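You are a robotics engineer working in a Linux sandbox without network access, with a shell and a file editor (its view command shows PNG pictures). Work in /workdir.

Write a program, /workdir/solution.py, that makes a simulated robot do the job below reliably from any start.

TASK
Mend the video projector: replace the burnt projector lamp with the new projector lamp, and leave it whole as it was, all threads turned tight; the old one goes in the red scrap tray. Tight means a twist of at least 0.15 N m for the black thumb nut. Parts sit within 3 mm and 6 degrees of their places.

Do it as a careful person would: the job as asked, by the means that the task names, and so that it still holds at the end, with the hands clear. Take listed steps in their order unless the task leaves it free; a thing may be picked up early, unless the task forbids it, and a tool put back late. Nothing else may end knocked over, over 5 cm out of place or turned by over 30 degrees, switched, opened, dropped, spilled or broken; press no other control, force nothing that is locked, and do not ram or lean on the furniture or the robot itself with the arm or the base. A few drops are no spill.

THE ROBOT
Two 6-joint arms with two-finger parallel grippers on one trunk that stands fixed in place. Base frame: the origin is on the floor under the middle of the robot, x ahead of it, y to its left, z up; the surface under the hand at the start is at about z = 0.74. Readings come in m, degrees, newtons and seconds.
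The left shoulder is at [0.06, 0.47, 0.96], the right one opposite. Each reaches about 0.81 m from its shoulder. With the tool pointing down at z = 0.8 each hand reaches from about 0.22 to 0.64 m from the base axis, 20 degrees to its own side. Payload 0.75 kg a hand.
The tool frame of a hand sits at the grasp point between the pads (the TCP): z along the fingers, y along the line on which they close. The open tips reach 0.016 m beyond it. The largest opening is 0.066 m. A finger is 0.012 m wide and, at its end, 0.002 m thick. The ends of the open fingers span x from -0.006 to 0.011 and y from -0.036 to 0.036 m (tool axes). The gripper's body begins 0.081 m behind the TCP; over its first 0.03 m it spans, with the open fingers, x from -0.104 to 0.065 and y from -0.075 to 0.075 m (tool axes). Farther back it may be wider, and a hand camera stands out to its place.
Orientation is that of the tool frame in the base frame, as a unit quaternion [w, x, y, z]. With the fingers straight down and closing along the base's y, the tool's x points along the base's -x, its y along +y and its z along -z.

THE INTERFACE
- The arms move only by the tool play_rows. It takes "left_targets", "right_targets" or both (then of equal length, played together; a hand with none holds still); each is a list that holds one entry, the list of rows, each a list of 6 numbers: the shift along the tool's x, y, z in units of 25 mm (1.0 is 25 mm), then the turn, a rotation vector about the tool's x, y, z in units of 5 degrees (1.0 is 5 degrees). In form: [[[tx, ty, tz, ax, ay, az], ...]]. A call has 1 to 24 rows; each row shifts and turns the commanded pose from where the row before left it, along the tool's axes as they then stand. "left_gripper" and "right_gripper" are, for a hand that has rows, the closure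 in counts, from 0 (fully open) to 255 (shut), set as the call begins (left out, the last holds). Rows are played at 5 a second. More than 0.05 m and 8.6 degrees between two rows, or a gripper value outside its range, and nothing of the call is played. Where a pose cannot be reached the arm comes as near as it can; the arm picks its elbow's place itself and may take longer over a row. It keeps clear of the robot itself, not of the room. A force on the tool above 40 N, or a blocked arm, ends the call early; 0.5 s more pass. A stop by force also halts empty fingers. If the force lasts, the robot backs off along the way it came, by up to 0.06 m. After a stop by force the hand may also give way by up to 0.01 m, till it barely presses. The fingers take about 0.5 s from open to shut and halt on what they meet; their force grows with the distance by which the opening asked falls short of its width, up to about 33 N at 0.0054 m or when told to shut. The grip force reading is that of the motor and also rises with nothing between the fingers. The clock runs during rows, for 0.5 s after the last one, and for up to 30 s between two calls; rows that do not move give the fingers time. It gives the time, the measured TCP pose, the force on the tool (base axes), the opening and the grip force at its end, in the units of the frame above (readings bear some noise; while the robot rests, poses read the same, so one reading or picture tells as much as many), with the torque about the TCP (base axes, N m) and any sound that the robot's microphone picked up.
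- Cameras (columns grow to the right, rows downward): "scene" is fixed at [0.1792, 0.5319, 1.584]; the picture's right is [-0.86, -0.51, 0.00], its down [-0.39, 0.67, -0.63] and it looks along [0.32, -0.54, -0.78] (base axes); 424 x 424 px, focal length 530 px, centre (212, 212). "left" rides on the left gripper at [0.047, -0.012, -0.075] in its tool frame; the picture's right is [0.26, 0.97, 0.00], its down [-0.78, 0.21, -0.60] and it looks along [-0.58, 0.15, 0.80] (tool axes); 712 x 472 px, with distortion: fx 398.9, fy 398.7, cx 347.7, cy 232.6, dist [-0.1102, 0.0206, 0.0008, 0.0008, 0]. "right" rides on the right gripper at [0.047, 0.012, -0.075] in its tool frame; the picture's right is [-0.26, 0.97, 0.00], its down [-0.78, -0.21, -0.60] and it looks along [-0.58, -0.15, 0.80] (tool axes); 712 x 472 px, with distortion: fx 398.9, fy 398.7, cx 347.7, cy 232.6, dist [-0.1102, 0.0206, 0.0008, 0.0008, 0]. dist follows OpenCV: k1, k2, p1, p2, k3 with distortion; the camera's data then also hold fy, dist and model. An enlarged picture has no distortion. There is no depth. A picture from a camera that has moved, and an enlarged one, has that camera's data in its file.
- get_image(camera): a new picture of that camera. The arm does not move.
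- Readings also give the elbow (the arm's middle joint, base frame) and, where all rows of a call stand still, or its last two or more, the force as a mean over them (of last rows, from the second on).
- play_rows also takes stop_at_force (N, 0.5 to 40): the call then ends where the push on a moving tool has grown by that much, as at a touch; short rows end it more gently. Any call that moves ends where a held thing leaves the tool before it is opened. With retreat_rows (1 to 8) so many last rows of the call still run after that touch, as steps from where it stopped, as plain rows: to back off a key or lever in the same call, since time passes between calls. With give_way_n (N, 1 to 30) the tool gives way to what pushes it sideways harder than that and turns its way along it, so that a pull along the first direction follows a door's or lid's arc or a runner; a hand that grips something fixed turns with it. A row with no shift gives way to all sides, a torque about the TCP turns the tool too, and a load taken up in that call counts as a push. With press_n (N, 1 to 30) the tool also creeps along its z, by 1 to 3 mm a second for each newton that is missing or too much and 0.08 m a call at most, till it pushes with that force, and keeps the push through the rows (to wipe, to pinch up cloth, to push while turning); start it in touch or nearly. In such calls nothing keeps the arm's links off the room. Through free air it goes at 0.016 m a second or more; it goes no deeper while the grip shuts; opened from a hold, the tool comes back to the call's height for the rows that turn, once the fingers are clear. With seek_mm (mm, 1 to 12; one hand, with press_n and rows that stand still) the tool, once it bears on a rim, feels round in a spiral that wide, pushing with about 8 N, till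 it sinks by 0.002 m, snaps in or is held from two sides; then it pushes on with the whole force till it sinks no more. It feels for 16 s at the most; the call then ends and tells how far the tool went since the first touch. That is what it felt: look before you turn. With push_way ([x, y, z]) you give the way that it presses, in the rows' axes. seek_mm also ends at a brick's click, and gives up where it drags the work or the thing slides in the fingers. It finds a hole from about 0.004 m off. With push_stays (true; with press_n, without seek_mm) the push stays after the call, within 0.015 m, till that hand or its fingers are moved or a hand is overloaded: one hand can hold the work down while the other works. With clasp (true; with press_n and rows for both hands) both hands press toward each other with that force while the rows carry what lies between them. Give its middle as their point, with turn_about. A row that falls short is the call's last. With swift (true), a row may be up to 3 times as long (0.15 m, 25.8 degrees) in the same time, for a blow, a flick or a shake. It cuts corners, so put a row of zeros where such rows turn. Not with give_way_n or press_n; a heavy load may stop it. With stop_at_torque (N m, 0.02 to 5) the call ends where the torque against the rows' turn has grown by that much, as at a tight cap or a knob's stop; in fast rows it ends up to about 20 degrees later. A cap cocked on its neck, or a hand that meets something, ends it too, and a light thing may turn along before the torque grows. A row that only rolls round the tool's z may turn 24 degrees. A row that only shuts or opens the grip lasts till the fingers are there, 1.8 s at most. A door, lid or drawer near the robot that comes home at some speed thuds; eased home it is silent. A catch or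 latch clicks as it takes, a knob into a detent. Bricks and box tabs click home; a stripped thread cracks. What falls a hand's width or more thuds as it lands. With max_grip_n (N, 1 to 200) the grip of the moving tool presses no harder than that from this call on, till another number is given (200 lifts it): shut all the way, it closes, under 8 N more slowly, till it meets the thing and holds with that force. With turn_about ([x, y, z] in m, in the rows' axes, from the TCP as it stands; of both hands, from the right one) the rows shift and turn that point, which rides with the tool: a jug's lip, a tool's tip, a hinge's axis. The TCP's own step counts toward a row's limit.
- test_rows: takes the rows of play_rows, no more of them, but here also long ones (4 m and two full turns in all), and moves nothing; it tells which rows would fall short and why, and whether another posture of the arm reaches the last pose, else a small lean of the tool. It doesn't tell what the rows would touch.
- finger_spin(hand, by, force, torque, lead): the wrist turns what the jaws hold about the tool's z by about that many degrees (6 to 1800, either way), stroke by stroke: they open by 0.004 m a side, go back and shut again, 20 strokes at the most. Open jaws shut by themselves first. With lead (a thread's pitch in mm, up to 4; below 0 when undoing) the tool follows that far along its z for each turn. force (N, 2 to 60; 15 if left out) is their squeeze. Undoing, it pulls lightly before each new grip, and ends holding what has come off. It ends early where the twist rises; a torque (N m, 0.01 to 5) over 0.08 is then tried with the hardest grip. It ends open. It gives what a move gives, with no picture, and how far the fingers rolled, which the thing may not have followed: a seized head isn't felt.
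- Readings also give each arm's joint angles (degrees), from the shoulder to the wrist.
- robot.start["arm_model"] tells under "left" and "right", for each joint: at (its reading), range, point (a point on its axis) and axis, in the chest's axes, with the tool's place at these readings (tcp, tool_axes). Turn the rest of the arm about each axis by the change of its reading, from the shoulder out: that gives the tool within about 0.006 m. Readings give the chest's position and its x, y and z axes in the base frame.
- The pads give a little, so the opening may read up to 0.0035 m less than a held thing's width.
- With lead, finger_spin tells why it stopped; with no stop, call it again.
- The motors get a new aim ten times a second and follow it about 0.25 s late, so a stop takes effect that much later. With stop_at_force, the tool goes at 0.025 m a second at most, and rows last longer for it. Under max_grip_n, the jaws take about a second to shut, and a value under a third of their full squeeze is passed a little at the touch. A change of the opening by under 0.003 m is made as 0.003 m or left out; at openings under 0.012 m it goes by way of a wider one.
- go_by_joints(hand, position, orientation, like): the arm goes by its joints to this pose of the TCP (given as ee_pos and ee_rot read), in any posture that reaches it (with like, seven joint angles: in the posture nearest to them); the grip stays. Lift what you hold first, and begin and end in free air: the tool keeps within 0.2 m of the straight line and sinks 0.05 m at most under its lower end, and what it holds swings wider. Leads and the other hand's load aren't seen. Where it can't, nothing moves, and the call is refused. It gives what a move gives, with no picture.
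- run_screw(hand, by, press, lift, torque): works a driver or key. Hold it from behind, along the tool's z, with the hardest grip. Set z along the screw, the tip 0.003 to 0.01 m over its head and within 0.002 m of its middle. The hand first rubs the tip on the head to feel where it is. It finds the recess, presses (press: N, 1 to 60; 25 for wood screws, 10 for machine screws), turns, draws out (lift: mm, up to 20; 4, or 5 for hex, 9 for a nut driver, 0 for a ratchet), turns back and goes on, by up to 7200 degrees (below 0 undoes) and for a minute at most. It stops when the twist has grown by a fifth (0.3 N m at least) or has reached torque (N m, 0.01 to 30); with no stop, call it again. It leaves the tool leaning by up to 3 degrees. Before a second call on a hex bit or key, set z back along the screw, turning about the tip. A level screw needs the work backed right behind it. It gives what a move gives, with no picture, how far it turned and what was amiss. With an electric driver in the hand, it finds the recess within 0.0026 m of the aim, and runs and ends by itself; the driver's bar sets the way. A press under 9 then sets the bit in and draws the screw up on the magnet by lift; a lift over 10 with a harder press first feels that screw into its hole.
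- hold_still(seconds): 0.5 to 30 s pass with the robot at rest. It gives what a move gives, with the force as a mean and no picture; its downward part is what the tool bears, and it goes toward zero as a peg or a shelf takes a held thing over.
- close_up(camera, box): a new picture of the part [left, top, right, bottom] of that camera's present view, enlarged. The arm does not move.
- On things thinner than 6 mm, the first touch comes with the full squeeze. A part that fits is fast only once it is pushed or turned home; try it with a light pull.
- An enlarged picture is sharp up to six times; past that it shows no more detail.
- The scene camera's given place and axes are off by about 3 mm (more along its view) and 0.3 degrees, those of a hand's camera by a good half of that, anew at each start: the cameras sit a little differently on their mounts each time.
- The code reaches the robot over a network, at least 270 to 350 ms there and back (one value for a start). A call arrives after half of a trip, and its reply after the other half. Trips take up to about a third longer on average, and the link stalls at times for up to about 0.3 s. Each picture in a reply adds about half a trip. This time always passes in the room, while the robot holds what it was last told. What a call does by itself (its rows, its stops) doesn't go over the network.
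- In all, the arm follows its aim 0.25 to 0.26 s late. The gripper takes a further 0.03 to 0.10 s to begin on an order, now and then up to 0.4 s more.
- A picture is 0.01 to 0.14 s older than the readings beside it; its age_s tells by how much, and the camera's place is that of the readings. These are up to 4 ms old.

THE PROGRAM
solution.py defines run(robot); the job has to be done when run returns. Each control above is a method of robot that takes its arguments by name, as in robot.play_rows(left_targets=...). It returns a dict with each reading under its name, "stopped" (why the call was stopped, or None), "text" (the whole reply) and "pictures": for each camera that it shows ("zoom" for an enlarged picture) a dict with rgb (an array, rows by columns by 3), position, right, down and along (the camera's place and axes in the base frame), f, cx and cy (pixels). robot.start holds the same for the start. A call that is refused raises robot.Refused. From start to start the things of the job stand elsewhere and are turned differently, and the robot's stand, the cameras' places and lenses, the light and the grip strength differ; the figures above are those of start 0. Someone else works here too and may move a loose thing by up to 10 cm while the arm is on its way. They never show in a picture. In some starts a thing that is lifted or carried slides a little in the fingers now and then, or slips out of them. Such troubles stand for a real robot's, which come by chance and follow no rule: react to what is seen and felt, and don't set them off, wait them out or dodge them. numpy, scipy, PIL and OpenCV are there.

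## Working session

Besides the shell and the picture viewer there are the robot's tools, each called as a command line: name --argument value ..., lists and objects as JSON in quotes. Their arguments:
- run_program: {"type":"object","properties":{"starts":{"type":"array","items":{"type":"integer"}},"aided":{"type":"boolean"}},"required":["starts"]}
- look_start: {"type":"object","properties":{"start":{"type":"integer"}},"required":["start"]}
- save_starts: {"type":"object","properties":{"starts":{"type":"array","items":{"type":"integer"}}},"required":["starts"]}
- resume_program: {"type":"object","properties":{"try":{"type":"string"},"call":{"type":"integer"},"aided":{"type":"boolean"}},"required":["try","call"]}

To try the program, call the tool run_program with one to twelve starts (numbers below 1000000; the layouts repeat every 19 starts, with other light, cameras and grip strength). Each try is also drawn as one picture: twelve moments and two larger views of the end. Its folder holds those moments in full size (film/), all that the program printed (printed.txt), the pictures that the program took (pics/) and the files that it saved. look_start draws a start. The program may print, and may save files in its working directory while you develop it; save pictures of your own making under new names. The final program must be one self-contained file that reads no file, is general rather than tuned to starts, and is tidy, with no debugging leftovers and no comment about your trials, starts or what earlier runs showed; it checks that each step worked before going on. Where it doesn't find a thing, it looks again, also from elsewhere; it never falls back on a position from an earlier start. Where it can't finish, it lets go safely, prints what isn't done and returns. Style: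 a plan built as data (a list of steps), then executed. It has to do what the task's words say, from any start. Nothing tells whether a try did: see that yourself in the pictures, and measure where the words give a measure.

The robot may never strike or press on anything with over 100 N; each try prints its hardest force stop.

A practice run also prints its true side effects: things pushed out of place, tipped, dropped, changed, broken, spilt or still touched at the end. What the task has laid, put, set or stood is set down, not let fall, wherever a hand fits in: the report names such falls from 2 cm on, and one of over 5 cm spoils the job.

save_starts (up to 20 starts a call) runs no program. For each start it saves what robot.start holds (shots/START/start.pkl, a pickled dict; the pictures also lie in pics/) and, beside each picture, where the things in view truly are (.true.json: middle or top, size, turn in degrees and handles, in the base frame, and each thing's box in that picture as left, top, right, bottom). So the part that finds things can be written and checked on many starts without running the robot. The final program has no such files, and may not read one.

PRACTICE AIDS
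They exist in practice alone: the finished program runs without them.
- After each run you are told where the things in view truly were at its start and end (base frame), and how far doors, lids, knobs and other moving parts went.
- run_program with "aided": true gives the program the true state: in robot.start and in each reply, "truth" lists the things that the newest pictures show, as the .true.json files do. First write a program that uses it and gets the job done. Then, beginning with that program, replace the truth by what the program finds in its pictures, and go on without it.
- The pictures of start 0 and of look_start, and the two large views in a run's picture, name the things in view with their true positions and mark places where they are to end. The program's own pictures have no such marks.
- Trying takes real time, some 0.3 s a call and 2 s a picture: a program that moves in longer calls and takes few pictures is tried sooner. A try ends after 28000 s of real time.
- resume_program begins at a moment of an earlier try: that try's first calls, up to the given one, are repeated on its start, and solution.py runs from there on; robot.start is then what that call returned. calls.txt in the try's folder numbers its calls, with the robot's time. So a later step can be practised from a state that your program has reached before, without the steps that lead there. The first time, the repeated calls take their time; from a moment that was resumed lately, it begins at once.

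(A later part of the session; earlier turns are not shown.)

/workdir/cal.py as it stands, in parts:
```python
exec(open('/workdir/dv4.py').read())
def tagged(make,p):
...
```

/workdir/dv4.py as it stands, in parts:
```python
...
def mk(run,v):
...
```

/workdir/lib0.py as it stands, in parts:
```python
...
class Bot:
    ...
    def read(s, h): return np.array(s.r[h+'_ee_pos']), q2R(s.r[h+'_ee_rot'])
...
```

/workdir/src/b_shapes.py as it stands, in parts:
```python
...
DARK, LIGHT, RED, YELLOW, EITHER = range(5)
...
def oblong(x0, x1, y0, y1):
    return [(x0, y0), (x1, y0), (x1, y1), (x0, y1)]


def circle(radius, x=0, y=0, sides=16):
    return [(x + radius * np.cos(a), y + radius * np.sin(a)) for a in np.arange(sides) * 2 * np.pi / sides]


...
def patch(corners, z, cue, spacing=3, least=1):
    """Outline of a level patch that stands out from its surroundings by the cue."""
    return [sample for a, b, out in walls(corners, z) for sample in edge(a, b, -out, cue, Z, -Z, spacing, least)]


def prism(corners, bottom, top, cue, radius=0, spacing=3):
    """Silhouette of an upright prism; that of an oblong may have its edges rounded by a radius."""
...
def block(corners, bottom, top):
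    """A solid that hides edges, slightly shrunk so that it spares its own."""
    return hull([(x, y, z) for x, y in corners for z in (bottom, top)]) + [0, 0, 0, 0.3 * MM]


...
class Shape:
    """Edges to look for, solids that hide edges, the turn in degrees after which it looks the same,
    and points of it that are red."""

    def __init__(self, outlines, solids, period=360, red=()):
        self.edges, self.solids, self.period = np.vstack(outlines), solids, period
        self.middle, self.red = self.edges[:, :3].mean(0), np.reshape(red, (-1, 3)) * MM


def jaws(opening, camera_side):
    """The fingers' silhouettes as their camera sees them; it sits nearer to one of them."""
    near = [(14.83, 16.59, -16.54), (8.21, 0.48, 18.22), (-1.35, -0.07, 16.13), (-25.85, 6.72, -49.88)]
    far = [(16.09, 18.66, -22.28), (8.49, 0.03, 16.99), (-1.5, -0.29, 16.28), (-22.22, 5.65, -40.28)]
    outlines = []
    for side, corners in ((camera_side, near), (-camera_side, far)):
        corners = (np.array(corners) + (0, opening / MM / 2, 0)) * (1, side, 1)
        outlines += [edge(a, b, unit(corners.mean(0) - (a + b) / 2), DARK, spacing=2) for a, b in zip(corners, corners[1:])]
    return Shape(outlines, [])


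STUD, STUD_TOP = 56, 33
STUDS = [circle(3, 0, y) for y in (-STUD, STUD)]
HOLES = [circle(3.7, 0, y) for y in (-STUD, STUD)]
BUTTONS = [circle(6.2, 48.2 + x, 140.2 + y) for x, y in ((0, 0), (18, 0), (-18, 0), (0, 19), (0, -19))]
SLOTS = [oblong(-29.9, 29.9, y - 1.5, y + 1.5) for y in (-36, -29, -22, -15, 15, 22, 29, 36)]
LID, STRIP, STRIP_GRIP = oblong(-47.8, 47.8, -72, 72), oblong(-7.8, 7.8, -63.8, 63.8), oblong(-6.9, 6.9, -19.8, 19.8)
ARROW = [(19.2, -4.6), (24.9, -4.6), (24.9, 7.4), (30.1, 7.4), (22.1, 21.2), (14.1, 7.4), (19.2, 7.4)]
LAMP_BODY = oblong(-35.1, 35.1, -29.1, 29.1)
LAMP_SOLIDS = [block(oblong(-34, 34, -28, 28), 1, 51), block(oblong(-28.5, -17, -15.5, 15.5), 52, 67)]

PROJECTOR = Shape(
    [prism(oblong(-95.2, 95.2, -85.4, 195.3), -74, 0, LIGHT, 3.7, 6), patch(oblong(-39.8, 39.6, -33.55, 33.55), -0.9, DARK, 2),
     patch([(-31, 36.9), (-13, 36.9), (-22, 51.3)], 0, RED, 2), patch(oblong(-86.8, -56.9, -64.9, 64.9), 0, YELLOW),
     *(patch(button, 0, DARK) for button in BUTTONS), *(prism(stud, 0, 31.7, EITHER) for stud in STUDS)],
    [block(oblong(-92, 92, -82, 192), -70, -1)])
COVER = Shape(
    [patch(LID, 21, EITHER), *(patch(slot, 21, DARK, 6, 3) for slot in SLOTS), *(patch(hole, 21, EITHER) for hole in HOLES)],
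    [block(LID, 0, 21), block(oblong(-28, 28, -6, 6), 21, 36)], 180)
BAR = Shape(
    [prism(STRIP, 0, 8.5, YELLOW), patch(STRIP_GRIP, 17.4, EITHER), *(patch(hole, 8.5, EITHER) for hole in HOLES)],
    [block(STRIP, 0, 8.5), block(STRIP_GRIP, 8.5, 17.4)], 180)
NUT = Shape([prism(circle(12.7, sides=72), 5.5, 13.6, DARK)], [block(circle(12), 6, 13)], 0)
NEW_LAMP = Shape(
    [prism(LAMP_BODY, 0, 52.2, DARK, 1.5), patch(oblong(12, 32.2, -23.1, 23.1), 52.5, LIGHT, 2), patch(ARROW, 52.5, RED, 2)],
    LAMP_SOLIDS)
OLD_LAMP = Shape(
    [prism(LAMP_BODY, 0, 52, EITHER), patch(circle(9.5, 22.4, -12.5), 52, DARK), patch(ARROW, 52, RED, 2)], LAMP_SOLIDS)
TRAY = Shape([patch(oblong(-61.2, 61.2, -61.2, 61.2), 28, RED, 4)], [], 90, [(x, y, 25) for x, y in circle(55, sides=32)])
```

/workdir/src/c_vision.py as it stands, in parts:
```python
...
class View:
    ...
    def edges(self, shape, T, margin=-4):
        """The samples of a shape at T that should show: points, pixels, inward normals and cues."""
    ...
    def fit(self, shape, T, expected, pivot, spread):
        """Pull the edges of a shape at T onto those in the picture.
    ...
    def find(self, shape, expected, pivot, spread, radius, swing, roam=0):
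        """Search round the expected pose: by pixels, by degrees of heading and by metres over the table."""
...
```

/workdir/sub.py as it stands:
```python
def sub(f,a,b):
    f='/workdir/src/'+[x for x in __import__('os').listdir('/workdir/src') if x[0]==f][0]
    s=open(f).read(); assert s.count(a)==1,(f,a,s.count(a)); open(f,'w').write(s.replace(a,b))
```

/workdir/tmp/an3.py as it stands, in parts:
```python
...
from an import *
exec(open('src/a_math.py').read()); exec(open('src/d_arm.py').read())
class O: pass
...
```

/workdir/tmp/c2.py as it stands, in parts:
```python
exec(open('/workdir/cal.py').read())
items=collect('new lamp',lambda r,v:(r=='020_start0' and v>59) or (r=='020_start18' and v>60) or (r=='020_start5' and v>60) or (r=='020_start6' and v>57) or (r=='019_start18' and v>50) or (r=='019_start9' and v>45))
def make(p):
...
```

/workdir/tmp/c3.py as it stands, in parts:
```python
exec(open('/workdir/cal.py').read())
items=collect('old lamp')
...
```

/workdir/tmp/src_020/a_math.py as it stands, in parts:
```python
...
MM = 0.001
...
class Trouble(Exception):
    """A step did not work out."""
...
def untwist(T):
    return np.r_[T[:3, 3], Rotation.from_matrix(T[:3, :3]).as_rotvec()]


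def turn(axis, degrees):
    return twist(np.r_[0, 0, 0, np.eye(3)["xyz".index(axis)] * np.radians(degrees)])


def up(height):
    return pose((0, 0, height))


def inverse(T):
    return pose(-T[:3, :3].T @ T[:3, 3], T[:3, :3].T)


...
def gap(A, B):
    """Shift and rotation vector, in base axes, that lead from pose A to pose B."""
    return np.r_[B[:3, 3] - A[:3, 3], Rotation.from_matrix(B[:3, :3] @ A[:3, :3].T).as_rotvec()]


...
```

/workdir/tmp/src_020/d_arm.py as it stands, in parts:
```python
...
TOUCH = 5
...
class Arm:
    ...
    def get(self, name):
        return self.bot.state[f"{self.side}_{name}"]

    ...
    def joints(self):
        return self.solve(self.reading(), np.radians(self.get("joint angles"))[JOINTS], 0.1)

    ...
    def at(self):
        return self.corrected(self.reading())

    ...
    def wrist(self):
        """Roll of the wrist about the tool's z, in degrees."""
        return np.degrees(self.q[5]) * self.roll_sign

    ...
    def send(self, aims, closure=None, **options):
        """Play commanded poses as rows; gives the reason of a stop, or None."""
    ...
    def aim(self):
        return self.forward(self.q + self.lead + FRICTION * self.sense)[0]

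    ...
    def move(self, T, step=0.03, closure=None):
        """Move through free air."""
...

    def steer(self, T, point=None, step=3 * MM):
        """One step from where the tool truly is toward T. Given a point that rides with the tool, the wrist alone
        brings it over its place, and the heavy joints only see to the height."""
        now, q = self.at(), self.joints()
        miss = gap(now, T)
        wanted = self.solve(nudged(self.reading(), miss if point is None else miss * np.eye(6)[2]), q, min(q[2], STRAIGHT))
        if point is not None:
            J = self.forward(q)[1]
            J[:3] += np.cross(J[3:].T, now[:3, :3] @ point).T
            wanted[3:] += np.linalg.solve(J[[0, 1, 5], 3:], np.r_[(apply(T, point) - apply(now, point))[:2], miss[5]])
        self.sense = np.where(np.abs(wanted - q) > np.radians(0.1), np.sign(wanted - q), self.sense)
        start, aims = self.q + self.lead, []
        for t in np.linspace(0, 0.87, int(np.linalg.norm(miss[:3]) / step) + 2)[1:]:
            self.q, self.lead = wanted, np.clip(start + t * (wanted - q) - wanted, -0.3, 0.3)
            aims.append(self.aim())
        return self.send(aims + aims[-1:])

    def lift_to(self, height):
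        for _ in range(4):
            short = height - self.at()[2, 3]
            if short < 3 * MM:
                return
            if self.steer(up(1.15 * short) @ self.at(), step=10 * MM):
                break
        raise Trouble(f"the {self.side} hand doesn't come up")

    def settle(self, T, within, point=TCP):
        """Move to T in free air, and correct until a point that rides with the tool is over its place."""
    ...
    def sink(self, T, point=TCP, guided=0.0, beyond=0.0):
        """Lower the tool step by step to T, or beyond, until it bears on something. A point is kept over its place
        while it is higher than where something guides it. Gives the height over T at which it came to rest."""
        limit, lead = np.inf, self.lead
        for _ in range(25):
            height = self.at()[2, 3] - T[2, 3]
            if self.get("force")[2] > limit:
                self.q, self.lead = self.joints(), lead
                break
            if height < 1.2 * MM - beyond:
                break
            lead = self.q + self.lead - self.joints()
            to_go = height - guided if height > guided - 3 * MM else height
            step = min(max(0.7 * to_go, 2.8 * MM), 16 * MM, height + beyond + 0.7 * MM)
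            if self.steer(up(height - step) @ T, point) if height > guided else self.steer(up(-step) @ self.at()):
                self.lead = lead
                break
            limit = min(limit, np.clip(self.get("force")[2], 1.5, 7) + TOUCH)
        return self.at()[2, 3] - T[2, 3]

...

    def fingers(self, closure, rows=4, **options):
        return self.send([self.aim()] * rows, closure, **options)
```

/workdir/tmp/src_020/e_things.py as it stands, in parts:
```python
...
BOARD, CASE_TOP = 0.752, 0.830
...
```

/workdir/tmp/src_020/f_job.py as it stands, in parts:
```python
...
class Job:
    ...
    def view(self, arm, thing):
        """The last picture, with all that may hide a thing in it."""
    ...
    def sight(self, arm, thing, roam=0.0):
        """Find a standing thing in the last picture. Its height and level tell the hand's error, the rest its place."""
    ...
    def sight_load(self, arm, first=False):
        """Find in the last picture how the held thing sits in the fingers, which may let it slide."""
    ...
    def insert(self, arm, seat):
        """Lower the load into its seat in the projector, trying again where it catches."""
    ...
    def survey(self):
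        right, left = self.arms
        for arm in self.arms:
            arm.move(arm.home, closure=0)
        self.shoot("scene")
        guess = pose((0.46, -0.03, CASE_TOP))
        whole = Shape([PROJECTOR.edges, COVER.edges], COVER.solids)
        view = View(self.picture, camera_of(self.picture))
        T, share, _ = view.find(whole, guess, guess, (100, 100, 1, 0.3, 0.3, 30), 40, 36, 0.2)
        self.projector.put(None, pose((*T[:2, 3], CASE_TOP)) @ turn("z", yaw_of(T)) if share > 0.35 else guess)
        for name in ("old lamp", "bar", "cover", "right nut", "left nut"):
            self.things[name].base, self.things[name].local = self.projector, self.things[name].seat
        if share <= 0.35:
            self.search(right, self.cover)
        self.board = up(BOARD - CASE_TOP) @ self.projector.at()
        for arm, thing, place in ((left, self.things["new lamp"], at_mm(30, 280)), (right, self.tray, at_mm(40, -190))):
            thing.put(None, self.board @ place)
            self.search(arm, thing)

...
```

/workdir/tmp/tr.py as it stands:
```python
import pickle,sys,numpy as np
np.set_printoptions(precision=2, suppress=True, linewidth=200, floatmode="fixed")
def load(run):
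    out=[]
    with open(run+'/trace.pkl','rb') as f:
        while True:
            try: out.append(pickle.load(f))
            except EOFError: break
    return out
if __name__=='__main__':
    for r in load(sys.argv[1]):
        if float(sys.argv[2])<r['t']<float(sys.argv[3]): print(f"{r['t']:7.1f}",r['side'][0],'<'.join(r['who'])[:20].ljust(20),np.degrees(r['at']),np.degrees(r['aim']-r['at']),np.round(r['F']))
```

```bash
cd /workdir && cat > tmp/e6.py <<'E'
import sys; sys.path.insert(0,'/workdir')
from sub import sub
sub('b','''ARROW = [(19.2, -4.6), (24.9, -4.6), (24.9, 7.4), (30.1, 7.4), (22.1, 21.2), (14.1, 7.4), (19.2, 7.4)]
''','''ARROW_HEAD = [(24.9, 7.4), (30.1, 7.4), (22.1, 21.2), (14.1, 7.4), (19.2, 7.4)]
''')
s=open('src/b_shapes.py').read()
a=s.index('PROJECTOR = Shape(')
s=s[:a]+'''PROJECTOR = Shape(
    [prism(oblong(-95.2, 95.2, -85.4, 195.3), -74, 0, LIGHT, 3.7, 6), *(prism(stud, 0, 31.7, EITHER) for stud in STUDS)],
    [patch(oblong(-39.8, 39.6, -33.55, 33.55), -0.9, DARK, 2), patch([(-31, 36.9), (-13, 36.9), (-22, 51.3)], 0, RED, 2),
     patch(oblong(-86.8, -56.9, -64.9, 64.9), 0, YELLOW), *(patch(button, 0, DARK) for button in BUTTONS)],
    [block(oblong(-92, 92, -82, 192), -70, -1)])
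COVER = Shape(
    [patch(LID, 20.8, EITHER)],
    [*(patch(slot, 21, DARK, 6, 3) for slot in SLOTS), *(patch(circle(3.95, 0, y), 20.7, EITHER) for y in (-STUD, STUD))],
    [block(LID, 0, 20.8), block(oblong(-28, 28, -6, 6), 21, 36)], 180)
BAR = Shape(
    [prism(STRIP, 0, 8.6, YELLOW), patch(STRIP_GRIP, 17, EITHER), *(patch(circle(3.7, 0, y), 8.6, EITHER) for y in (-STUD, STUD))],
    [], [block(STRIP, 0, 8.6), block(STRIP_GRIP, 8.6, 17)], 180)
NUT = Shape([prism(circle(12.75, sides=72), 5.7, 13.6, DARK)], [], [block(circle(12), 6, 13)], 0)
NEW_LAMP = Shape(
    [prism(LAMP_BODY, 0, 52.2, DARK, 1.5)],
    [patch(oblong(12, 32.2, -23.1, 23.1), 52.5, LIGHT, 2), patch([(19.2, -4.6), (24.9, -4.6)] + ARROW_HEAD, 52.5, RED, 2)],
    LAMP_SOLIDS)
OLD_LAMP = Shape(
    [prism(LAMP_BODY, 0, 52.2, EITHER, 1.5)],
    [patch(circle(9, 22.5, -12.9), 52.5, DARK), patch([(19.2, 2.1), (24.9, 2.1)] + ARROW_HEAD, 52.5, RED, 2)],
    LAMP_SOLIDS)
TRAY = Shape([patch(oblong(-61.2, 61.2, -61.2, 61.2), 28, RED, 4)], [], [], 90, [(x, y, 25) for x, y in circle(55, sides=32)])
'''
open('src/b_shapes.py','w').write(s)
sub('b','HOLES = [circle(3.7, 0, y) for y in (-STUD, STUD)]\n','')
sub('b','SLOTS = [oblong(-29.9, 29.9,','SLOTS = [oblong(-30, 30,')
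sub('b','oblong(-47.8, 47.8, -72, 72), oblong(-7.8, 7.8, -63.8, 63.8), oblong(-6.9, 6.9, -19.8, 19.8)','oblong(-47.8, 47.8, -71.9, 71.9), oblong(-7.9, 7.9, -63.8, 63.8), oblong(-6.75, 6.75, -19.7, 19.7)')
sub('b','''    """Edges to look for, solids that hide edges, the turn in degrees after which it looks the same,
    and points of it that are red."""

    def __init__(self, outlines, solids, period=360, red=()):
        self.edges, self.solids, self.period = np.vstack(outlines), solids, period
        self.middle, self.red = self.edges[:, :3].mean(0), np.reshape(red, (-1, 3)) * MM
''','''    """Edges to look for (outlines, and marks that look the same against any background), solids that hide edges,
    the turn in degrees after which it looks the same, and points of it that are red."""

    def __init__(self, outlines, marks=(), solids=(), period=360, red=()):
        self.edges, self.solids, self.period = np.vstack([*outlines, *marks]), solids, period
        self.middle, self.red = self.edges[:, :3].mean(0), np.reshape(red, (-1, 3)) * MM
        self.marks = Shape(marks, (), solids, period) if marks else self
''')
sub('b','return Shape(outlines, [])','return Shape(outlines)')
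sub('f','Shape([PROJECTOR.edges, COVER.edges], COVER.solids)','Shape([PROJECTOR.edges, COVER.edges], solids=COVER.solids)')
E
python3 tmp/e6.py; cat > tmp/t1.py <<'E'
exec(open('/workdir/cal.py').read())
# in-hand marks test and projector sight bias over the well
for run,v0,vs in (('020_start0',58,range(59,63)),('020_start18',59,range(60,66)),('020_start5',59,range(60,63)),('020_start6',57,(58,59))):
    j,a=mk('runs/'+run,v0); j.sight_load(a,True); L=a.load.local.copy(); P=None
    for v in vs:
        j,a=mk('runs/'+run,v); t=a.load; t.local=L.copy(); view=j.view(a,t); pivot=a.at()@up(0.01)
        stay=view.fit(t.shape.marks,t.at(),t.at(),pivot,(.02,)*6)
        far=view.find(t.shape.marks,t.at(),pivot,(4,0.3,4,0.7,3,1),30,0)
        d=untwist(inverse(t.at())@far[0])
        if P is not None: j.projector.local=P; a.error=E0
        b=j.projector.at().copy(); view=j.view(a,j.projector); ok=j.sight(a,j.projector); f=view.fit(PROJECTOR,j.projector.at(),j.projector.at(),j.projector.at(),(1,1,1,.1,.1,1))
        if P is None: P=j.projector.local.copy(); E0=a.error.copy()
        print(run,v,'stay %.2f/%d far %.2f/%d'%(stay[1:]+far[1:]),d[:3]*1e3,np.degrees(d[3:]),'| h %.0f'%((t.at()[2,3]-CASE_TOP)*1e3),ok,'%.2f/%d'%f[1:],gap(b,j.projector.at())[:2]*1e3,'%.2f'%np.degrees(gap(b,j.projector.at())[5]),'ez %.1f'%(a.error[2]*1e3))
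E
python3 tmp/t1.py
```

```text
020_start0 59 stay 1.00/49 far 1.00/49 [-0.06 -0.17 -0.04] [-0.18  0.12 -0.10] | h 48 True 0.99/133 [1.05 0.72] -0.22 ez 0.4
020_start0 60 stay 1.00/49 far 1.00/49 [-0.03 -0.10 -0.03] [-0.09  0.08 -0.14] | h 12 True 0.69/98 [-0.29 -1.25] 0.17 ez 0.7
020_start0 61 stay 1.00/49 far 1.00/49 [-0.05 -0.11 -0.11] [-0.03  0.11 -0.11] | h 11 True 0.71/99 [-0.51 -1.25] 0.14 ez 0.7
020_start0 62 stay 1.00/49 far 1.00/49 [-0.06 -0.04 -0.09] [ 0.08  0.12 -0.12] | h 8 True 0.72/102 [-0.64 -1.29] 0.06 ez 0.6
020_start18 60 stay 1.00/45 far 1.00/45 [-0.05  0.00 -0.07] [-0.04  0.11  0.01] | h 46 True 0.97/132 [0.26 0.41] 0.08 ez -0.5
020_start18 61 stay 1.00/45 far 1.00/45 [-0.05  0.00 -0.09] [-0.02  0.11  0.05] | h 12 True 0.73/96 [ 0.02 -0.51] 0.19 ez -0.5
020_start18 62 stay 0.29/13 far 1.00/45 [ 0.24 -0.05  1.16] [ 0.01 -0.25 -0.06] | h 12 True 0.78/101 [-0.21 -0.89] 0.07 ez -0.6
020_start18 63 stay 0.49/22 far 1.00/45 [ 0.17 -0.02  0.77] [-0.00 -0.16  0.06] | h 10 True 0.74/95 [-0.21 -0.87] 0.11 ez -0.6
020_start18 64 stay 0.20/9 far 1.00/45 [0.27 0.06 1.80] [ 0.17 -0.27 -0.08] | h 7 True 0.75/98 [-0.05 -0.74] 0.26 ez -0.6
020_start18 65 stay 0.22/10 far 1.00/45 [0.19 0.11 1.51] [ 0.18 -0.17 -0.04] | h 7 True 0.71/92 [-0.18 -0.61] 0.13 ez -0.3
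020_start5 60 stay 1.00/70 far 1.00/70 [-0.09 -0.15 -0.09] [-0.12  0.14 -0.00] | h 35 True 0.85/111 [0.98 1.97] 1.25 ez 2.0
020_start5 61 stay 0.24/17 far 1.00/70 [0.30 0.63 0.90] [ 0.47 -0.31  0.04] | h 12 True 0.68/95 [-0.64  0.35] -0.41 ez 3.3
020_start5 62 stay 1.00/70 far 1.00/70 [0.05 0.63 0.26] [ 0.59 -0.01 -0.06] | h 12 True 0.67/89 [-0.65 -0.06] -0.80 ez 3.4
020_start6 58 stay 1.00/44 far 1.00/44 [ 0.01 -0.07  0.01] [-0.12  0.01 -0.02] | h 43 True 0.96/114 [0.11 0.70] 0.33 ez -0.6
020_start6 59 stay 1.00/44 far 1.00/43 [ 0.01 -0.12  0.08] [-0.19  0.02 -0.02] | h 6 True 0.68/77 [-0.06 -0.86] -0.05 ez -0.5
```

```bash
cd /workdir && awk '/===== 12/,/===== 13/' runs/019_start9/log.txt | tail -22 | cut -c1-150; awk '/===== 14/,/===== 15/' runs/019_start9/log.txt | tail -14 | cut -c1-150; cat runs/019_start9/printed.txt; sed -n '/def tighten/,/def withdraw/p' tmp/src_019/f_job.py; grep -h "left the\|leaves\|slipped\|heard" runs/0*/log.txt | cut -c1-200 | sort | uniq -c | sort -rn | head
```

```text
 883.5 ===== 12 tighten ['right nut']
 883.5   grip right nut ('right', 6, 0)
 884.8 v069 sight r cover 0.71/174 0.71/174 OK err [-1.2 -1.5  1.4][1.8 3.1 1.0] moved [-1.5 -2.1] 0.3
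 891.4   settle True 1 [ 0.4 -0.6 -2.6][-0.6 -0.3  0.2]
 897.8   sink 4 [ 0.2 -0.1 -0.9][ 0.1 -0.3 -0.2] F [0.7, -1.2, 1.1]
 897.8 v070 sight r cover 0.77/144 0.81/152 OK err [-1.2 -1.5  2.6][1.4 3.5 1.0] moved [-0.5 -0.8] 0.4
 903.6   stroke 326 [-0.8  1.0 -0.2][-0.4  0.2  0.7] w 0.0225 M 0.07
 907.9 v071 sight r cover 0.75/133 0.71/126 OK err [-1.2 -1.5  2.9][1.4 3.4 1.0] moved [ 0.1 -0.1] -0.3
 914.5   stroke 326 [-0.6  0.3 -2.4][-0.6  0.4  0.7] w 0.0225 M 0.09
 918.8 v072 sight r cover 0.73/130 0.75/132 OK err [-1.2 -1.5  2.7][1.4 3.4 1.0] moved [0.2 0.1] -0.1
 925.2   stroke 326 [-1.2 -0.5 -2.7][-0.9  0.6  0.7] w 0.0225 M 0.04
 929.7 v073 sight r cover 0.76/137 0.77/138 OK err [-1.2 -1.5  2.8][1.3 3.4 1.0] moved [-0.5 -0.0] 0.4
 935.9   stroke 326 [-0.4  1.3 -2.1][-0.5  0.3  0.8] w 0.0225 M 0.09
 940.2 v074 sight r cover 0.78/140 0.79/142 OK err [-1.2 -1.5  2.7][1.5 3.4 1.0] moved [ 0.6 -0.3] -0.4
 946.9   stroke 326 [-0.7  1.4  0.8][-0.6  0.2  0.8] w 0.0225 M 0.08
 951.2 v075 sight r cover 0.77/137 0.75/134 OK err [-1.2 -1.5  2.7][1.5 3.3 1.0] moved [-0.6  0.3] 0.2
 957.9   stroke 326 [-1.3 -1.7 -2.0][-1.0  0.8 -0.0] w 0.0225 M 0.09
 962.2 v076 sight r cover 0.81/143 0.81/143 OK err [-1.2 -1.5  2.9][1.5 3.3 1.0] moved [-0.0 -0.1] -0.0
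 976.7   !! play_rows stopped in row 18 (right hand): the torque grew by the amount asked; the commanded pose is now the measured one [] 
 976.7   stroke 285 [-0.4  0.1 -0.2][-0.7  0.5 -0.0] w 0.0229 M -0.16
 981.8 ===== 13 fit ['left nut']
1137.9 v091 sight l cover 0.85/115 0.85/116 OK err [ 1.4  4.1 -2.8][ 5.0 -2.6 -6.1] moved [0.1 0.0] 0.1
1141.1   settle True 2 [ 0.1 -1.3  2.4][-0.4 -0.5  0.4]
1147.4   stroke 326 [ 2.2 -0.7  2.9][-0.5 -0.8  1.7] w 0.0225 M 0.11
1151.7 v092 sight l cover 0.83/117 0.85/120 OK err [ 1.4  4.1 -2.8][ 5.0 -2.6 -6.1] moved [-0.4  0.1] -0.2
1160.2   settle False 6 [-1.0  1.6 -1.6][ 0.6  0.4 -0.4]
1165.4   stroke 326 [-1.2  1.2 -1.7][ 0.7  0.3 -0.1] w 0.0235 M 0.15
1169.7 v093 sight l cover 0.76/99 0.85/110 OK err [ 1.4  4.1 -1.6][ 4.9 -2.7 -6.1] moved [0.1 0.4] 0.0
1171.7   settle True 1 [-0.5 -1.2 -0.4][ 0.2 -0.2 -0.8]
1186.7   stroke 326 [ 6.4 -3.8 -0.6][-0.9 -1.3  0.7] w 0.0212 M 0.35
1191.1 v094 sight l cover 0.84/108 0.86/111 OK err [ 1.4  4.1 -2.7][ 5.0 -2.6 -6.1] moved [ 0.3 -0.4] -0.1
1193.0   settle True 1 [-1.1  0.5 -2.1][ 0.5  0.4 -0.7]
1196.0   !! play_rows stopped in row 9 (left hand): the torque grew by the amount asked; the commanded pose is now the measured one [] 
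1196.0   stroke 13 [ 0.1 -2.4 -1.7][ 0.1 -0.2  0.0] w 0.0225 M -0.26
1201.0 ===== 15 withdraw []
    def tighten(self, nut):
        arm, grip = self.reach_nut(nut, 1)
        turned = 0
        while turned < 360 * (THREAD / PITCH + 3):
            slow = turned + STROKE > 360 * (THREAD / PITCH - 0.5)
            more, stopped = self.stroke(arm, nut, grip, 1, rate=8 if slow else 23.9, stop_at_torque=0.2)
            turned += more
            if stopped:
                break
        arm.fingers(nut.closure)
        self.rise(arm)

    def withdraw(self):
      2 STOP stopped in row 7 (right hand): the held thing left the tool; the commanded pose is now the measured one
      2 STOP stopped in row 10 (right hand): the held thing left the tool; the commanded pose is now the measured one
      1 undo9 t=130.1 [ 0.4316 -0.0918  0.8751] [-2.8 -2.3] F [-5.2, -4.9, -1.7] M [0.07, 0.01, 0.05] w 0.0 g 21.1 q6 10.8 ['stopped in row 13 (right hand): the held thing left the tool; the commanded pose is
      1 undo21 t=296.4 [ 0.4366 -0.1803  0.8831] [-1.4  0.3] F [-0.3, 0.1, -0.7] M [-0.08, 0.03, 0.01] w 0.0 g 0.2 q6 50.5 ['stopped in row 10 (right hand): the held thing left the tool; the commanded pose is
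      1 undo2 t=159.9 [ 0.4842 -0.024   0.8785] [6.3 7.6] F [0.5, 2.2, 1.3] M [-0.1, 0.22, 0.02] w 0.0013 g 0.6 q6 76.2 ['stopped in row 10 (right hand): the held thing left the tool; the commanded pose is no
      1 undo10 t=138.7 [ 0.4317 -0.1821  0.8802] F [-4.9, -2.4, -0.3] M [0.09, -0.04, 0.01] w 0.0 g 10.5 q6 43.9 ['stopped in row 7 (right hand): the held thing left the tool; the commanded pose is now the me
      1 undo1 t=255.2 [ 0.4325 -0.0736  0.8719] F [-0.1, 3.7, 1.5] M [-0.07, 0.04, -0.02] w 0.0 g 0.6 q6 50.4 ['stopped in row 7 (right hand): the held thing left the tool; the commanded pose is now the measu
      1 undo0 t=246.1 [ 0.4373 -0.0746  0.876 ] F [0.1, 0.5, 0.3] M [-0.03, 0.04, 0.04] w 0.0 g 0.1 q6 81.4 ['stopped in row 5 (right hand): the held thing left the tool; the commanded pose is now the measure
      1 STOP stopped in row 5 (right hand): the held thing left the tool; the commanded pose is now the measured one
      1 STOP stopped in row 13 (right hand): the held thing left the tool; the commanded pose is now the measured one
```

```bash
cd /workdir && awk '$1>1000 && $1<1075' runs/020_start18/trace.txt | cut -c1-200; tail -30 runs/020_start0/trace.txt | cut -c1-200 | head -20
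```

```text
1002.2 r move<take_nut<tighten    n 5 z 894.2 off [-2.2  2.5  1.2][ 0.1 -0.2  0.5] aim-q  0.23  2.08 -1.21 -0.48  0.71 -0.44 F [1 2 3] w38.1 M-0.07
1004.7 r roll<take_nut<tighten    n 8 z 894.4 off [-1.7  1.8  1.4][-0.1 -0.1 -0.2] aim-q  0.05  1.33 -1.16 -0.38  0.40 -1.15 F [-5 -3  0] w38.1 M-0.09
1007.6 r steer<sink<straddle      n 6 z 882.6 off [0.6 0.3 0.7][0.0 0.2 0.8] aim-q  0.12  1.50 -0.26 -0.57 -0.08 -0.23 F [2 1 3] w38.1 M-0.02
1009.0 r steer<sink<straddle      n 3 z 876.8 off [-1.2 -0.9 -1.7][-0.3  0.2 -0.3] aim-q  0.07  1.53 -0.76 -0.42  0.06 -0.15 F [-3 -4  0] w38.1 M0.09
1015.2 r roll<stroke<tighten      n19 z 876.1 off [-0.9 -1.4 -2.4][-0.2  0.4  0.0] aim-q  0.20  0.85 -1.01 -0.54  0.08  0.36 F [1 1 0] w23.8 M0.09
1016.7 r fingers<tighten<run      n 2 z 876.1 off [-0.4 -1.1 -2.4][-0.1  0.2 -0.4] aim-q  0.19  0.91 -1.11 -0.51  0.35 -0.06 F [2 1 0] w37.8 M0.06
1018.1 r move<take_nut<tighten    n 3 z 885.6 off [-1.6 -1.2 -6.2][-0.4  0.6 -0.5] aim-q  0.12 -0.03 -1.48 -0.38  0.31 -0.23 F [ 0  0 -2] w37.8 M-0.06
1022.0 r roll<take_nut<tighten    n15 z 887.7 off [-1.6 -1.6 -4.1][-0.5  0.5 -1.3] aim-q  0.12  0.71 -1.07 -0.38  0.01 -1.01 F [-6 -4 -2] w37.8 M-0.04
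1024.1 r steer<settle<straddle    n 3 z 891.0 off [ 0.8  0.4 -0.9][ 0.2 -0.2  0.7] aim-q  0.17  0.11 -1.41 -0.37  0.42 -0.69 F [ 3  4 -1] w37.8 M-0.02
1026.0 r steer<sink<straddle      n 5 z 885.8 off [1.2 0.9 5.3][ 0.4 -0.6 -0.0] aim-q  0.17  1.60 -0.68 -0.39  0.44 -0.18 F [2 1 2] w37.8 M0.06
1027.6 r steer<sink<straddle      n 4 z 881.2 off [0.1 0.2 2.3][ 0.1 -0.3 -0.0] aim-q  0.15  1.91 -0.98 -0.34  0.68 -0.21 F [1 1 2] w37.8 M-0.01
1029.0 r steer<sink<straddle      n 3 z 878.5 off [-0.1 -0.1  1.0][-0.1  0.2 -0.0] aim-q  0.16  1.79 -0.66 -0.36  0.27 -0.21 F [1 0 3] w37.8 M-0.03
1030.3 r steer<sink<straddle      n 2 z 874.5 off [-0.2 -0.1 -1.2][-0.0  0.1 -0.0] aim-q  0.17  1.64 -0.68 -0.40  0.30 -0.19 F [-1  0  1] w37.8 M-0.00
1035.3 r roll<stroke<tighten      n19 z 873.5 off [ 0.2 -0.8 -2.2][-0.1  0.2  0.6] aim-q  0.25  1.01 -1.07 -0.51  0.46  0.52 F [0 0 0] w23.3 M0.10
1036.8 r fingers<tighten<run      n 2 z 873.6 off [-0.2 -1.1 -2.1][-0.2  0.4 -0.2] aim-q  0.27  0.94 -0.93 -0.55  0.17 -0.23 F [-2 -2  0] w38.3 M0.08
1038.2 r move<take_nut<tighten    n 3 z 883.6 off [-1.0 -2.0 -7.4][-0.5  0.8 -0.0] aim-q  0.27 -0.02 -1.56 -0.46  0.41 -0.09 F [ 0  0 -5] w38.3 M0.00
1042.0 r roll<take_nut<tighten    n15 z 884.9 off [ 0.1 -1.3 -6.1][-0.4  0.6 -0.9] aim-q  0.27  0.53 -0.95 -0.45  0.37 -0.99 F [6 4 0] w38.3 M-0.07
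1044.3 r steer<settle<straddle    n 4 z 890.3 off [-1.3 -0.6 -0.7][-0.2  0.4  0.8] aim-q  0.25 -0.02 -1.28 -0.40  0.09 -0.65 F [-1 -1 -3] w38.3 M-0.08
1046.2 r steer<sink<straddle      n 5 z 885.1 off [1.3 1.3 5.6][ 0.4 -0.7  0.4] aim-q  0.21  1.54 -0.63 -0.37  0.35  0.17 F [3 2 1] w38.3 M0.06
1047.8 r steer<sink<straddle      n 4 z 880.3 off [0.3 0.2 2.3][ 0.2 -0.1  0.0] aim-q  0.25  1.68 -0.64 -0.49  0.33  0.21 F [2 1 2] w38.3 M0.06
1049.2 r steer<sink<straddle      n 3 z 877.5 off [-0.0 -0.1  0.9][ 0.1 -0.1 -0.1] aim-q  0.27  1.83 -0.83 -0.51  0.46  0.14 F [1 0 2] w38.3 M0.10
1050.5 r steer<sink<straddle      n 2 z 874.0 off [-0.7 -0.2 -0.7][-0.3  0.3 -0.2] aim-q  0.21  1.56 -0.54 -0.44  0.01 -0.12 F [-1 -1  1] w38.3 M0.08
1055.1 r roll<stroke<tighten      n19 z 872.9 off [-0.2 -0.5 -1.8][-0.2  0.3  0.2] aim-q  0.30  0.93 -0.96 -0.61  0.32  0.41 F [1 1 1] w22.0 M0.07
1056.5 r fingers<tighten<run      n 2 z 872.9 off [-1.2 -1.1 -1.8][-0.3  0.6 -0.2] aim-q  0.31  0.93 -0.96 -0.68 -0.02  0.02 F [-3 -2 -1] w38.1 M0.00
1058.0 r move<take_nut<tighten    n 3 z 885.0 off [-0.4 -1.8 -5.1][-0.4  0.5 -0.4] aim-q  0.38  0.24 -1.68 -0.55  0.64 -0.19 F [ 2  0 -3] w38.1 M0.03
1061.8 r roll<take_nut<tighten    n15 z 885.8 off [-0.5 -1.9 -4.3][-0.6  0.4 -1.0] aim-q  0.29  0.86 -1.31 -0.33  0.46 -0.89 F [ 0  0 -2] w38.1 M-0.04
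1064.1 r steer<settle<straddle    n 3 z 890.5 off [-0.1  0.0  0.6][-0.0  0.2  0.7] aim-q  0.31  0.22 -1.27 -0.35  0.17 -0.64 F [ 5  4 -2] w38.1 M-0.05
1065.9 r steer<sink<straddle      n 5 z 883.9 off [0.5 0.7 5.0][ 0.4 -0.5  0.1] aim-q  0.31  1.87 -0.92 -0.41  0.42 -0.01 F [2 1 3] w38.1 M0.08
1067.6 r steer<sink<straddle      n 4 z 877.0 off [0.4 0.4 0.1][ 0.1 -0.2 -0.1] aim-q  0.29  1.87 -1.09 -0.37  0.76 -0.16 F [-1  0  2] w38.1 M0.05
1068.8 r steer<sink<straddle      n 2 z 875.8 off [-0.0  0.3  1.6][ 0.1  0.1 -0.1] aim-q  0.31  1.84 -0.80 -0.50  0.43 -0.82 F [0 1 2] w38.1 M-0.09
1070.2 r steer<sink<straddle      n 2 z 873.3 off [0.3 0.3 0.1][0.1 0.0 0.0] aim-q  0.33  1.77 -0.70 -0.57  0.45 -0.77 F [1 0 2] w38.1 M-0.07
1189.2 r steer<lift_to<insert     n 2 z 901.5 off [-1.5 -1.1 -5.8][-0.4  0.4  0.1] aim-q -0.09 -0.64 -0.38  0.11 -0.08 -0.15 F [-1  0 -3] w11.2 M-0.01
1190.5 r steer<lift_to<insert     n 2 z 902.1 off [-1.2 -1.0 -5.2][-0.4  0.4  0.0] aim-q -0.11 -0.94 -0.63  0.11 -0.10 -0.15 F [ 0 -1 -5] w11.2 M-0.00
1192.3 r move<go_over<travel      n 3 z 945.0 off [ 1.1 -2.6 -5.5][-0.6  0.8 -0.5] aim-q  0.19 -1.19 -0.19  0.09 -0.67  0.02 F [ 0  0 -5] w11.2 M0.08
1195.5 r move<settle<insert       n 7 z 905.2 off [1.5 1.0 1.5][ 0.3  0.1 -0.1] aim-q  0.36  0.28  0.36 -0.41 -0.72  0.42 F [-4 -5 -1] w11.2 M0.05
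1197.9 r steer<settle<insert      n 2 z 903.5 off [ 0.0 -0.2 -1.4][-0.3 -0.0  0.2] aim-q  0.31  0.07  0.51 -0.22 -0.75  0.47 F [-5 -7 -2] w11.2 M0.03
1199.6 r steer<sink<insert        n 4 z 900.0 off [ 0.9 -1.5  2.5][-0.0 -0.4 -0.0] aim-q  0.36  0.47  0.80  0.12 -0.68  0.44 F [ 0 -1  5] w11.2 M0.05
1201.1 r steer<sink<insert        n 3 z 899.1 off [ 0.9 -0.3  2.6][-0.1 -0.2  0.1] aim-q  0.39  0.56  1.06  0.48 -0.95 -0.08 F [-1 -3  6] w11.2 M-0.02
1202.7 r steer<sink<insert        n 3 z 898.3 off [0.6 0.5 2.2][-0.0 -0.2 -0.1] aim-q  0.34  0.57  1.40  0.63 -1.20 -0.24 F [ 0 -2  6] w11.5 M-0.04
1204.2 r steer<sink<insert        n 3 z 897.0 off [-0.1  0.9  1.6][ 0.4 -0.2 -0.0] aim-q  0.32  0.80  1.16  0.44 -0.81 -0.22 F [ 1  0 10] w11.5 M-0.04
1205.5 r steer<sink<insert        n 2 z 896.1 off [-0.5  1.2  2.1][ 0.2 -0.1  0.3] aim-q  0.24  0.92  1.25  0.16 -0.82  0.01 F [-1 -3 11] w11.5 M-0.01
1207.0 r steer<lift_to<insert     n 3 z 897.9 off [ -2.5  -0.5 -10.5][-0.4  0.6  0.1] aim-q  0.21 -0.80 -0.31  0.10 -0.03 -0.18 F [-2 -2 -3] w11.5 M-0.03
1208.6 r steer<lift_to<insert     n 3 z 903.5 off [-0.9  0.4 -4.7][-0.3  0.3  0.0] aim-q  0.11 -1.23 -0.12  0.10 -0.24 -0.27 F [-1 -1 -5] w11.5 M-0.00
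1209.9 r steer<lift_to<insert     n 2 z 904.0 off [-0.5 -0.3 -3.3][-0.1  0.1  0.1] aim-q  0.10 -1.33 -0.47  0.09  0.09 -0.19 F [ 0  0 -4] w11.5 M-0.04
1211.4 r steer<settle<insert      n 3 z 906.7 off [-0.8  0.1  2.7][ 0.2  0.3 -0.1] aim-q  0.15 -0.04 -0.29 -0.15 -0.41  0.31 F [-3 -5 -3] w11.5 M0.04
1213.7 r move<settle<insert       n 2 z 904.7 off [0.2 1.0 4.8][0.1 0.1 0.1] aim-q -0.19 -1.33  1.15  0.26 -0.98 -0.26 F [6 6 0] w11.5 M-0.01
1215.2 r steer<settle<insert      n 3 z 903.0 off [ 2.0 -0.9  3.3][ 0.4 -0.3 -0.2] aim-q  0.03  0.10  1.00  0.03 -0.74 -0.21 F [2 0 5] w11.2 M-0.02
1216.5 r steer<settle<insert      n 2 z 902.7 off [-0.3 -0.8 -0.3][-0.1  0.2 -0.0] aim-q  0.11  0.13  0.94  0.01 -0.74 -0.11 F [-1 -2  1] w11.2 M-0.02
1217.9 r steer<settle<insert      n 2 z 902.6 off [-0.0 -0.7 -0.1][-0.2  0.1 -0.0] aim-q  0.15  0.09  1.02  0.04 -1.19 -0.10 F [ 1 -1  3] w11.2 M0.03
1219.2 r steer<settle<insert      n 2 z 902.0 off [ 0.5 -0.8 -0.6][-0.1 -0.4 -0.1] aim-q  0.12  0.25  0.61  0.41 -0.74 -0.31 F [3 0 6] w11.2 M0.08
1220.5 r steer<settle<insert      n 2 z 901.9 off [ 0.8 -0.9 -0.1][-0.0 -0.0 -0.1] aim-q  0.23  0.26  0.57  0.40 -0.74 -0.29 F [3 1 5] w11.2 M-0.02
```

```bash
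cd /workdir && cat > tmp/t2.py <<'E'
import sys; sys.path.insert(0,'/workdir/tmp')
from tr import *
import glob
for run in sorted(glob.glob('/workdir/runs/020*')):
    R=load(run)
    for side in ('right','left'):
        r=[x for x in R if x['side']==side]
        out=[]
        for j in range(6):
            h=[];big=[]
            for a,b,c in zip(r,r[1:],r[2:]):
                d1=np.degrees(b['at'][j]-a['at'][j]); d2=np.degrees(c['at'][j]-b['at'][j])
                if abs(d1)>0.3 and abs(d2)>0.3 and d1*d2<0 and abs(b['F'][2])<5 and abs(c['F'][2])<5.5 and np.abs(np.degrees(c['at']-b['at'])[:5]).max()<12 and 'stroke' not in b['who']+c['who']:
                    h.append(np.degrees((c['aim'][j]-c['at'][j])-(b['aim'][j]-b['at'][j]))*np.sign(d2)/2)
            out.append('%.2f±%.2f(%d)'%(np.median(h),np.std(h),len(h)) if h else '-')
        print(run[-8:],side,' '.join(out))
E
python3 tmp/t2.py
```

```text
0_start0 right 0.31±0.09(2) 0.56±0.31(6) 0.29±0.24(43) 0.02±0.09(32) 0.00±0.15(89) 0.19±0.10(72)
0_start0 left - 0.51±0.00(1) 0.30±0.32(8) 0.04±0.04(3) -0.01±0.21(16) 0.29±0.12(16)
_start18 right -0.39±0.00(1) 0.56±0.12(10) 0.24±0.33(63) 0.07±0.19(27) -0.07±0.23(112) 0.26±0.14(68)
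_start18 left - - 0.04±0.32(2) 0.01±0.00(2) -0.07±0.00(1) 0.28±0.00(1)
0_start5 right - 0.58±0.00(1) 0.73±0.02(3) 0.02±0.05(2) 0.45±0.06(3) 0.22±0.04(5)
0_start5 left 0.18±0.03(2) 0.56±0.15(7) 0.29±0.29(32) -0.01±0.08(26) -0.03±0.23(43) 0.20±0.14(47)
0_start6 right -0.27±0.44(4) 0.57±0.30(13) 0.25±0.34(63) 0.00±0.14(20) -0.05±0.22(100) 0.23±0.17(80)
0_start6 left - - 0.16±0.24(6) - -0.02±0.14(7) -0.26±0.00(1)
```

```bash
cd /workdir && for d in runs/020* runs/019*; do echo $d $(grep -h "grip .* nut\|  stroke" $d/log.txt | awk '/grip/{g=$5$6; next} {if(g!=""){printf " | %s", g; g=""} printf " %s", $NF}' | cut -c1-330); done
```

```text
runs/020_start0 | ('right',0, -0.06 -0.09 -0.06 -0.08 -0.11 -0.05 -0.06 -0.05 | ('left',6, -0.08 -0.10 -0.08 -0.11 -0.10 -0.09 -0.10 -0.06
runs/020_start18 | ('right',0, -0.09 -0.13 -0.07 -0.08 -0.09 -0.07 -0.04 -0.04 | ('right',15, 0.05 -0.09 -0.10 -0.13 -0.14 -0.09 -0.03 -0.10 -0.06 | ('right',0, 0.09 0.10 0.07 0.06 0.07 0.05 -0.13 | ('right',15, -0.05 -0.05 -0.08 -0.09 -0.05 -0.08 -0.05 -0.04 -0.08 -0.08 -0.08 -0.10
runs/020_start5 | ('left',9, -0.06 -0.08 -0.07 -0.05 -0.07 -0.04 -0.05 -0.00 | ('left',0, -0.08 -0.08 -0.07 -0.06 -0.05 -0.08 -0.06 -0.07
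runs/020_start6 | ('right',0, -0.05 -0.11 -0.08 -0.05 -0.10 -0.05 -0.06 -0.06 | ('right',9, -0.11 -0.13 -0.10 -0.08 -0.12 -0.09 -0.08 -0.04 | ('right',0, 0.04 0.07 0.07 0.07 -0.08 0.09 0.09 -0.22 | ('right',12, -0.11 -0.04 -0.07 -0.09 -0.09 -0.06 -0.11 -0.03 -0.10 -0.05 -0.07 -0.05 -0.08 0.01 -0.10 -0.08 | ('right',12, -0.08 0.06 -0.09 -0.09 -
runs/019_start0 | ('right',0, -0.08 -0.03 -0.06 -0.05 -0.08 -0.07 -0.03 -0.03 | ('left',3, -0.05 -0.06 -0.04 -0.05 -0.13 -0.09 -0.04 -0.03
runs/019_start18 | ('right',0, -0.06 -0.05 -0.07 -0.08 -0.1 -0.09 -0.07 -0.03 | ('right',15, -0.06 -0.05 -0.06 -0.12 -0.07 -0.08 -0.07 -0.03
runs/019_start3 | ('right',0, -0.1 -0.07 -0.08 -0.1 -0.09 -0.08 -0.1 -0.06 | ('right',0, -0.07 -0.03 -0.03 -0.1 -0.09 -0.09 -0.04 -0.06
runs/019_start5 | ('left',12, -0.07 | ('right',18, -0.06 -0.08 | ('right',21, -0.08
runs/019_start6 | ('right',0, -0.08 -0.13 -0.06 -0.12 -0.11 -0.08 -0.08 -0.02 | ('right',6, -0.09 -0.09 -0.08 -0.04 -0.06 -0.05 -0.05 -0.04
runs/019_start9 | ('right',3, -0.09 -0.03 -0.09 -0.11 -0.08 -0.09 -0.06 -0.05 | ('left',0, -0.1 -0.1 -0.14 -0.08 -0.09 -0.06 -0.1 -0.04 | ('right',6, 0.07 0.09 0.04 0.09 0.08 0.09 -0.16 | ('left',0, 0.15 0.08 0.1 0.07 0.11 0.15 0.35 -0.26
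```

```bash
cd /workdir && cat > tmp/e7.py <<'E'
import sys; sys.path.insert(0,'/workdir')
from sub import sub
# ---- arm
sub('d','''        self.sense = np.where(np.abs(wanted - q) > np.radians(0.1), np.sign(wanted - q), self.sense)
        start, aims = self.q + self.lead, []
        for t in np.linspace(0, 0.87, int(np.linalg.norm(miss[:3]) / step) + 2)[1:]:
            self.q, self.lead = wanted, np.clip(start + t * (wanted - q) - wanted, -0.3, 0.3)
            aims.append(self.aim())
        return self.send(aims + aims[-1:])

    def lift_to(self, height):
        for _ in range(4):
            short = height - self.at()[2, 3]
            if short < 3 * MM:
                return
            if self.steer(up(1.15 * short) @ self.at(), step=10 * MM):
                break
        raise Trouble(f"the {self.side} hand doesn't come up")
''','''        self.sense = np.where(np.abs(wanted - q) > np.radians(0.1), np.sign(wanted - q), self.sense)
        aims = []
        for t in np.linspace(0, 0.87, int(np.linalg.norm(miss[:3]) / (3 * MM)) + 2)[1:]:
            self.q = q + t * (wanted - q)
            aims.append(self.aim())
        return self.send(aims + aims[-1:])

    def lift_to(self, height):
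        """Go straight up to at least this height."""
        for _ in range(5):
            short = height - self.at()[2, 3]
            if short < 0:
                return
            self.take_stock()
            self.move(up(short + 6 * MM) @ self.at(), 0.01)
        raise Trouble(f"the {self.side} hand doesn't come up")
''')
sub('d','''    def steer(self, T, point=None, step=3 * MM):''','''    def take_stock(self):
        """Go on from where the joints truly are, with the same aim."""
        q = self.joints()
        self.q, self.lead = q, np.clip(self.q + self.lead - q, -0.15, 0.15)

    def steer(self, T, point=None):''')
sub('d','''        now, q = self.at(), self.joints()
        miss = gap(now, T)
''','''        self.take_stock()
        now, q = self.at(), self.q
        miss = gap(now, T)
''')
s=open('src/d_arm.py').read()
a=s.index('        limit, lead = np.inf, self.lead'); b=s.index('    def fingers(')
s=s[:a]+'''        limit, lead, height = np.inf, self.lead, np.inf
        for _ in range(30):
            before, height = height, self.at()[2, 3] - T[2, 3]
            push = self.get("force")[2] - limit
            rubbing = 5 * MM < height < min(guided, before - 0.7 * MM) and push < 1.5 * TOUCH
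            if push > 0 and not rubbing:
                self.q, self.lead = self.joints(), lead
                break
            if height < 1.2 * MM - beyond:
                break
            self.take_stock()
            lead = lead if push > 0 else self.lead
            to_go = height - guided if height > guided - 3 * MM else height
            step = min(max(0.7 * to_go * (push < 0), 3.2 * MM), 16 * MM, height + beyond + 0.7 * MM)
            if self.steer(up(height - step) @ T, point) if height > guided else self.steer(up(-step) @ self.at()):
                self.lead = lead
                break
            limit = min(limit, np.clip(self.get("force")[2], 1.5, 7) + TOUCH)
        return self.at()[2, 3] - T[2, 3]

    def roll(self, end, wait=1, **options):
        """Turn the wrist alone to an angle, after some still rows for the fingers."""
        self.sense = np.r_[np.zeros(5), self.sense[5]]
        start, degrees = self.aim(), end - self.wrist()
        turns = np.linspace(0, degrees, int(abs(degrees) / 23.9) + 2)[1:]
        self.q = self.q + np.r_[np.zeros(5), np.radians(degrees) * self.roll_sign]
        stopped = self.send([start] * wait + [start @ turn("z", angle) for angle in turns], **options)
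        if stopped:
            raise Trouble(f"the {self.side} wrist was {stopped}")

'''+s[b:]
open('src/d_arm.py','w').write(s)
E
python3 tmp/e7.py; sed -n '/def sink/,$p' src/d_arm.py
```

```text
    def sink(self, T, point=TCP, guided=0.0, beyond=0.0):
        """Lower the tool step by step to T, or beyond, until it bears on something. A point is kept over its place
        while it is higher than where something guides it. Gives the height over T at which it came to rest."""
        limit, lead, height = np.inf, self.lead, np.inf
        for _ in range(30):
            before, height = height, self.at()[2, 3] - T[2, 3]
            push = self.get("force")[2] - limit
            rubbing = 5 * MM < height < min(guided, before - 0.7 * MM) and push < 1.5 * TOUCH
            if push > 0 and not rubbing:
                self.q, self.lead = self.joints(), lead
                break
            if height < 1.2 * MM - beyond:
                break
            self.take_stock()
            lead = lead if push > 0 else self.lead
            to_go = height - guided if height > guided - 3 * MM else height
            step = min(max(0.7 * to_go * (push < 0), 3.2 * MM), 16 * MM, height + beyond + 0.7 * MM)
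            if self.steer(up(height - step) @ T, point) if height > guided else self.steer(up(-step) @ self.at()):
                self.lead = lead
                break
            limit = min(limit, np.clip(self.get("force")[2], 1.5, 7) + TOUCH)
        return self.at()[2, 3] - T[2, 3]

    def roll(self, end, wait=1, **options):
        """Turn the wrist alone to an angle, after some still rows for the fingers."""
        self.sense = np.r_[np.zeros(5), self.sense[5]]
        start, degrees = self.aim(), end - self.wrist()
        turns = np.linspace(0, degrees, int(abs(degrees) / 23.9) + 2)[1:]
        self.q = self.q + np.r_[np.zeros(5), np.radians(degrees) * self.roll_sign]
        stopped = self.send([start] * wait + [start @ turn("z", angle) for angle in turns], **options)
        if stopped:
            raise Trouble(f"the {self.side} wrist was {stopped}")

    def fingers(self, closure, rows=4, **options):
        return self.send([self.aim()] * rows, closure, **options)
```

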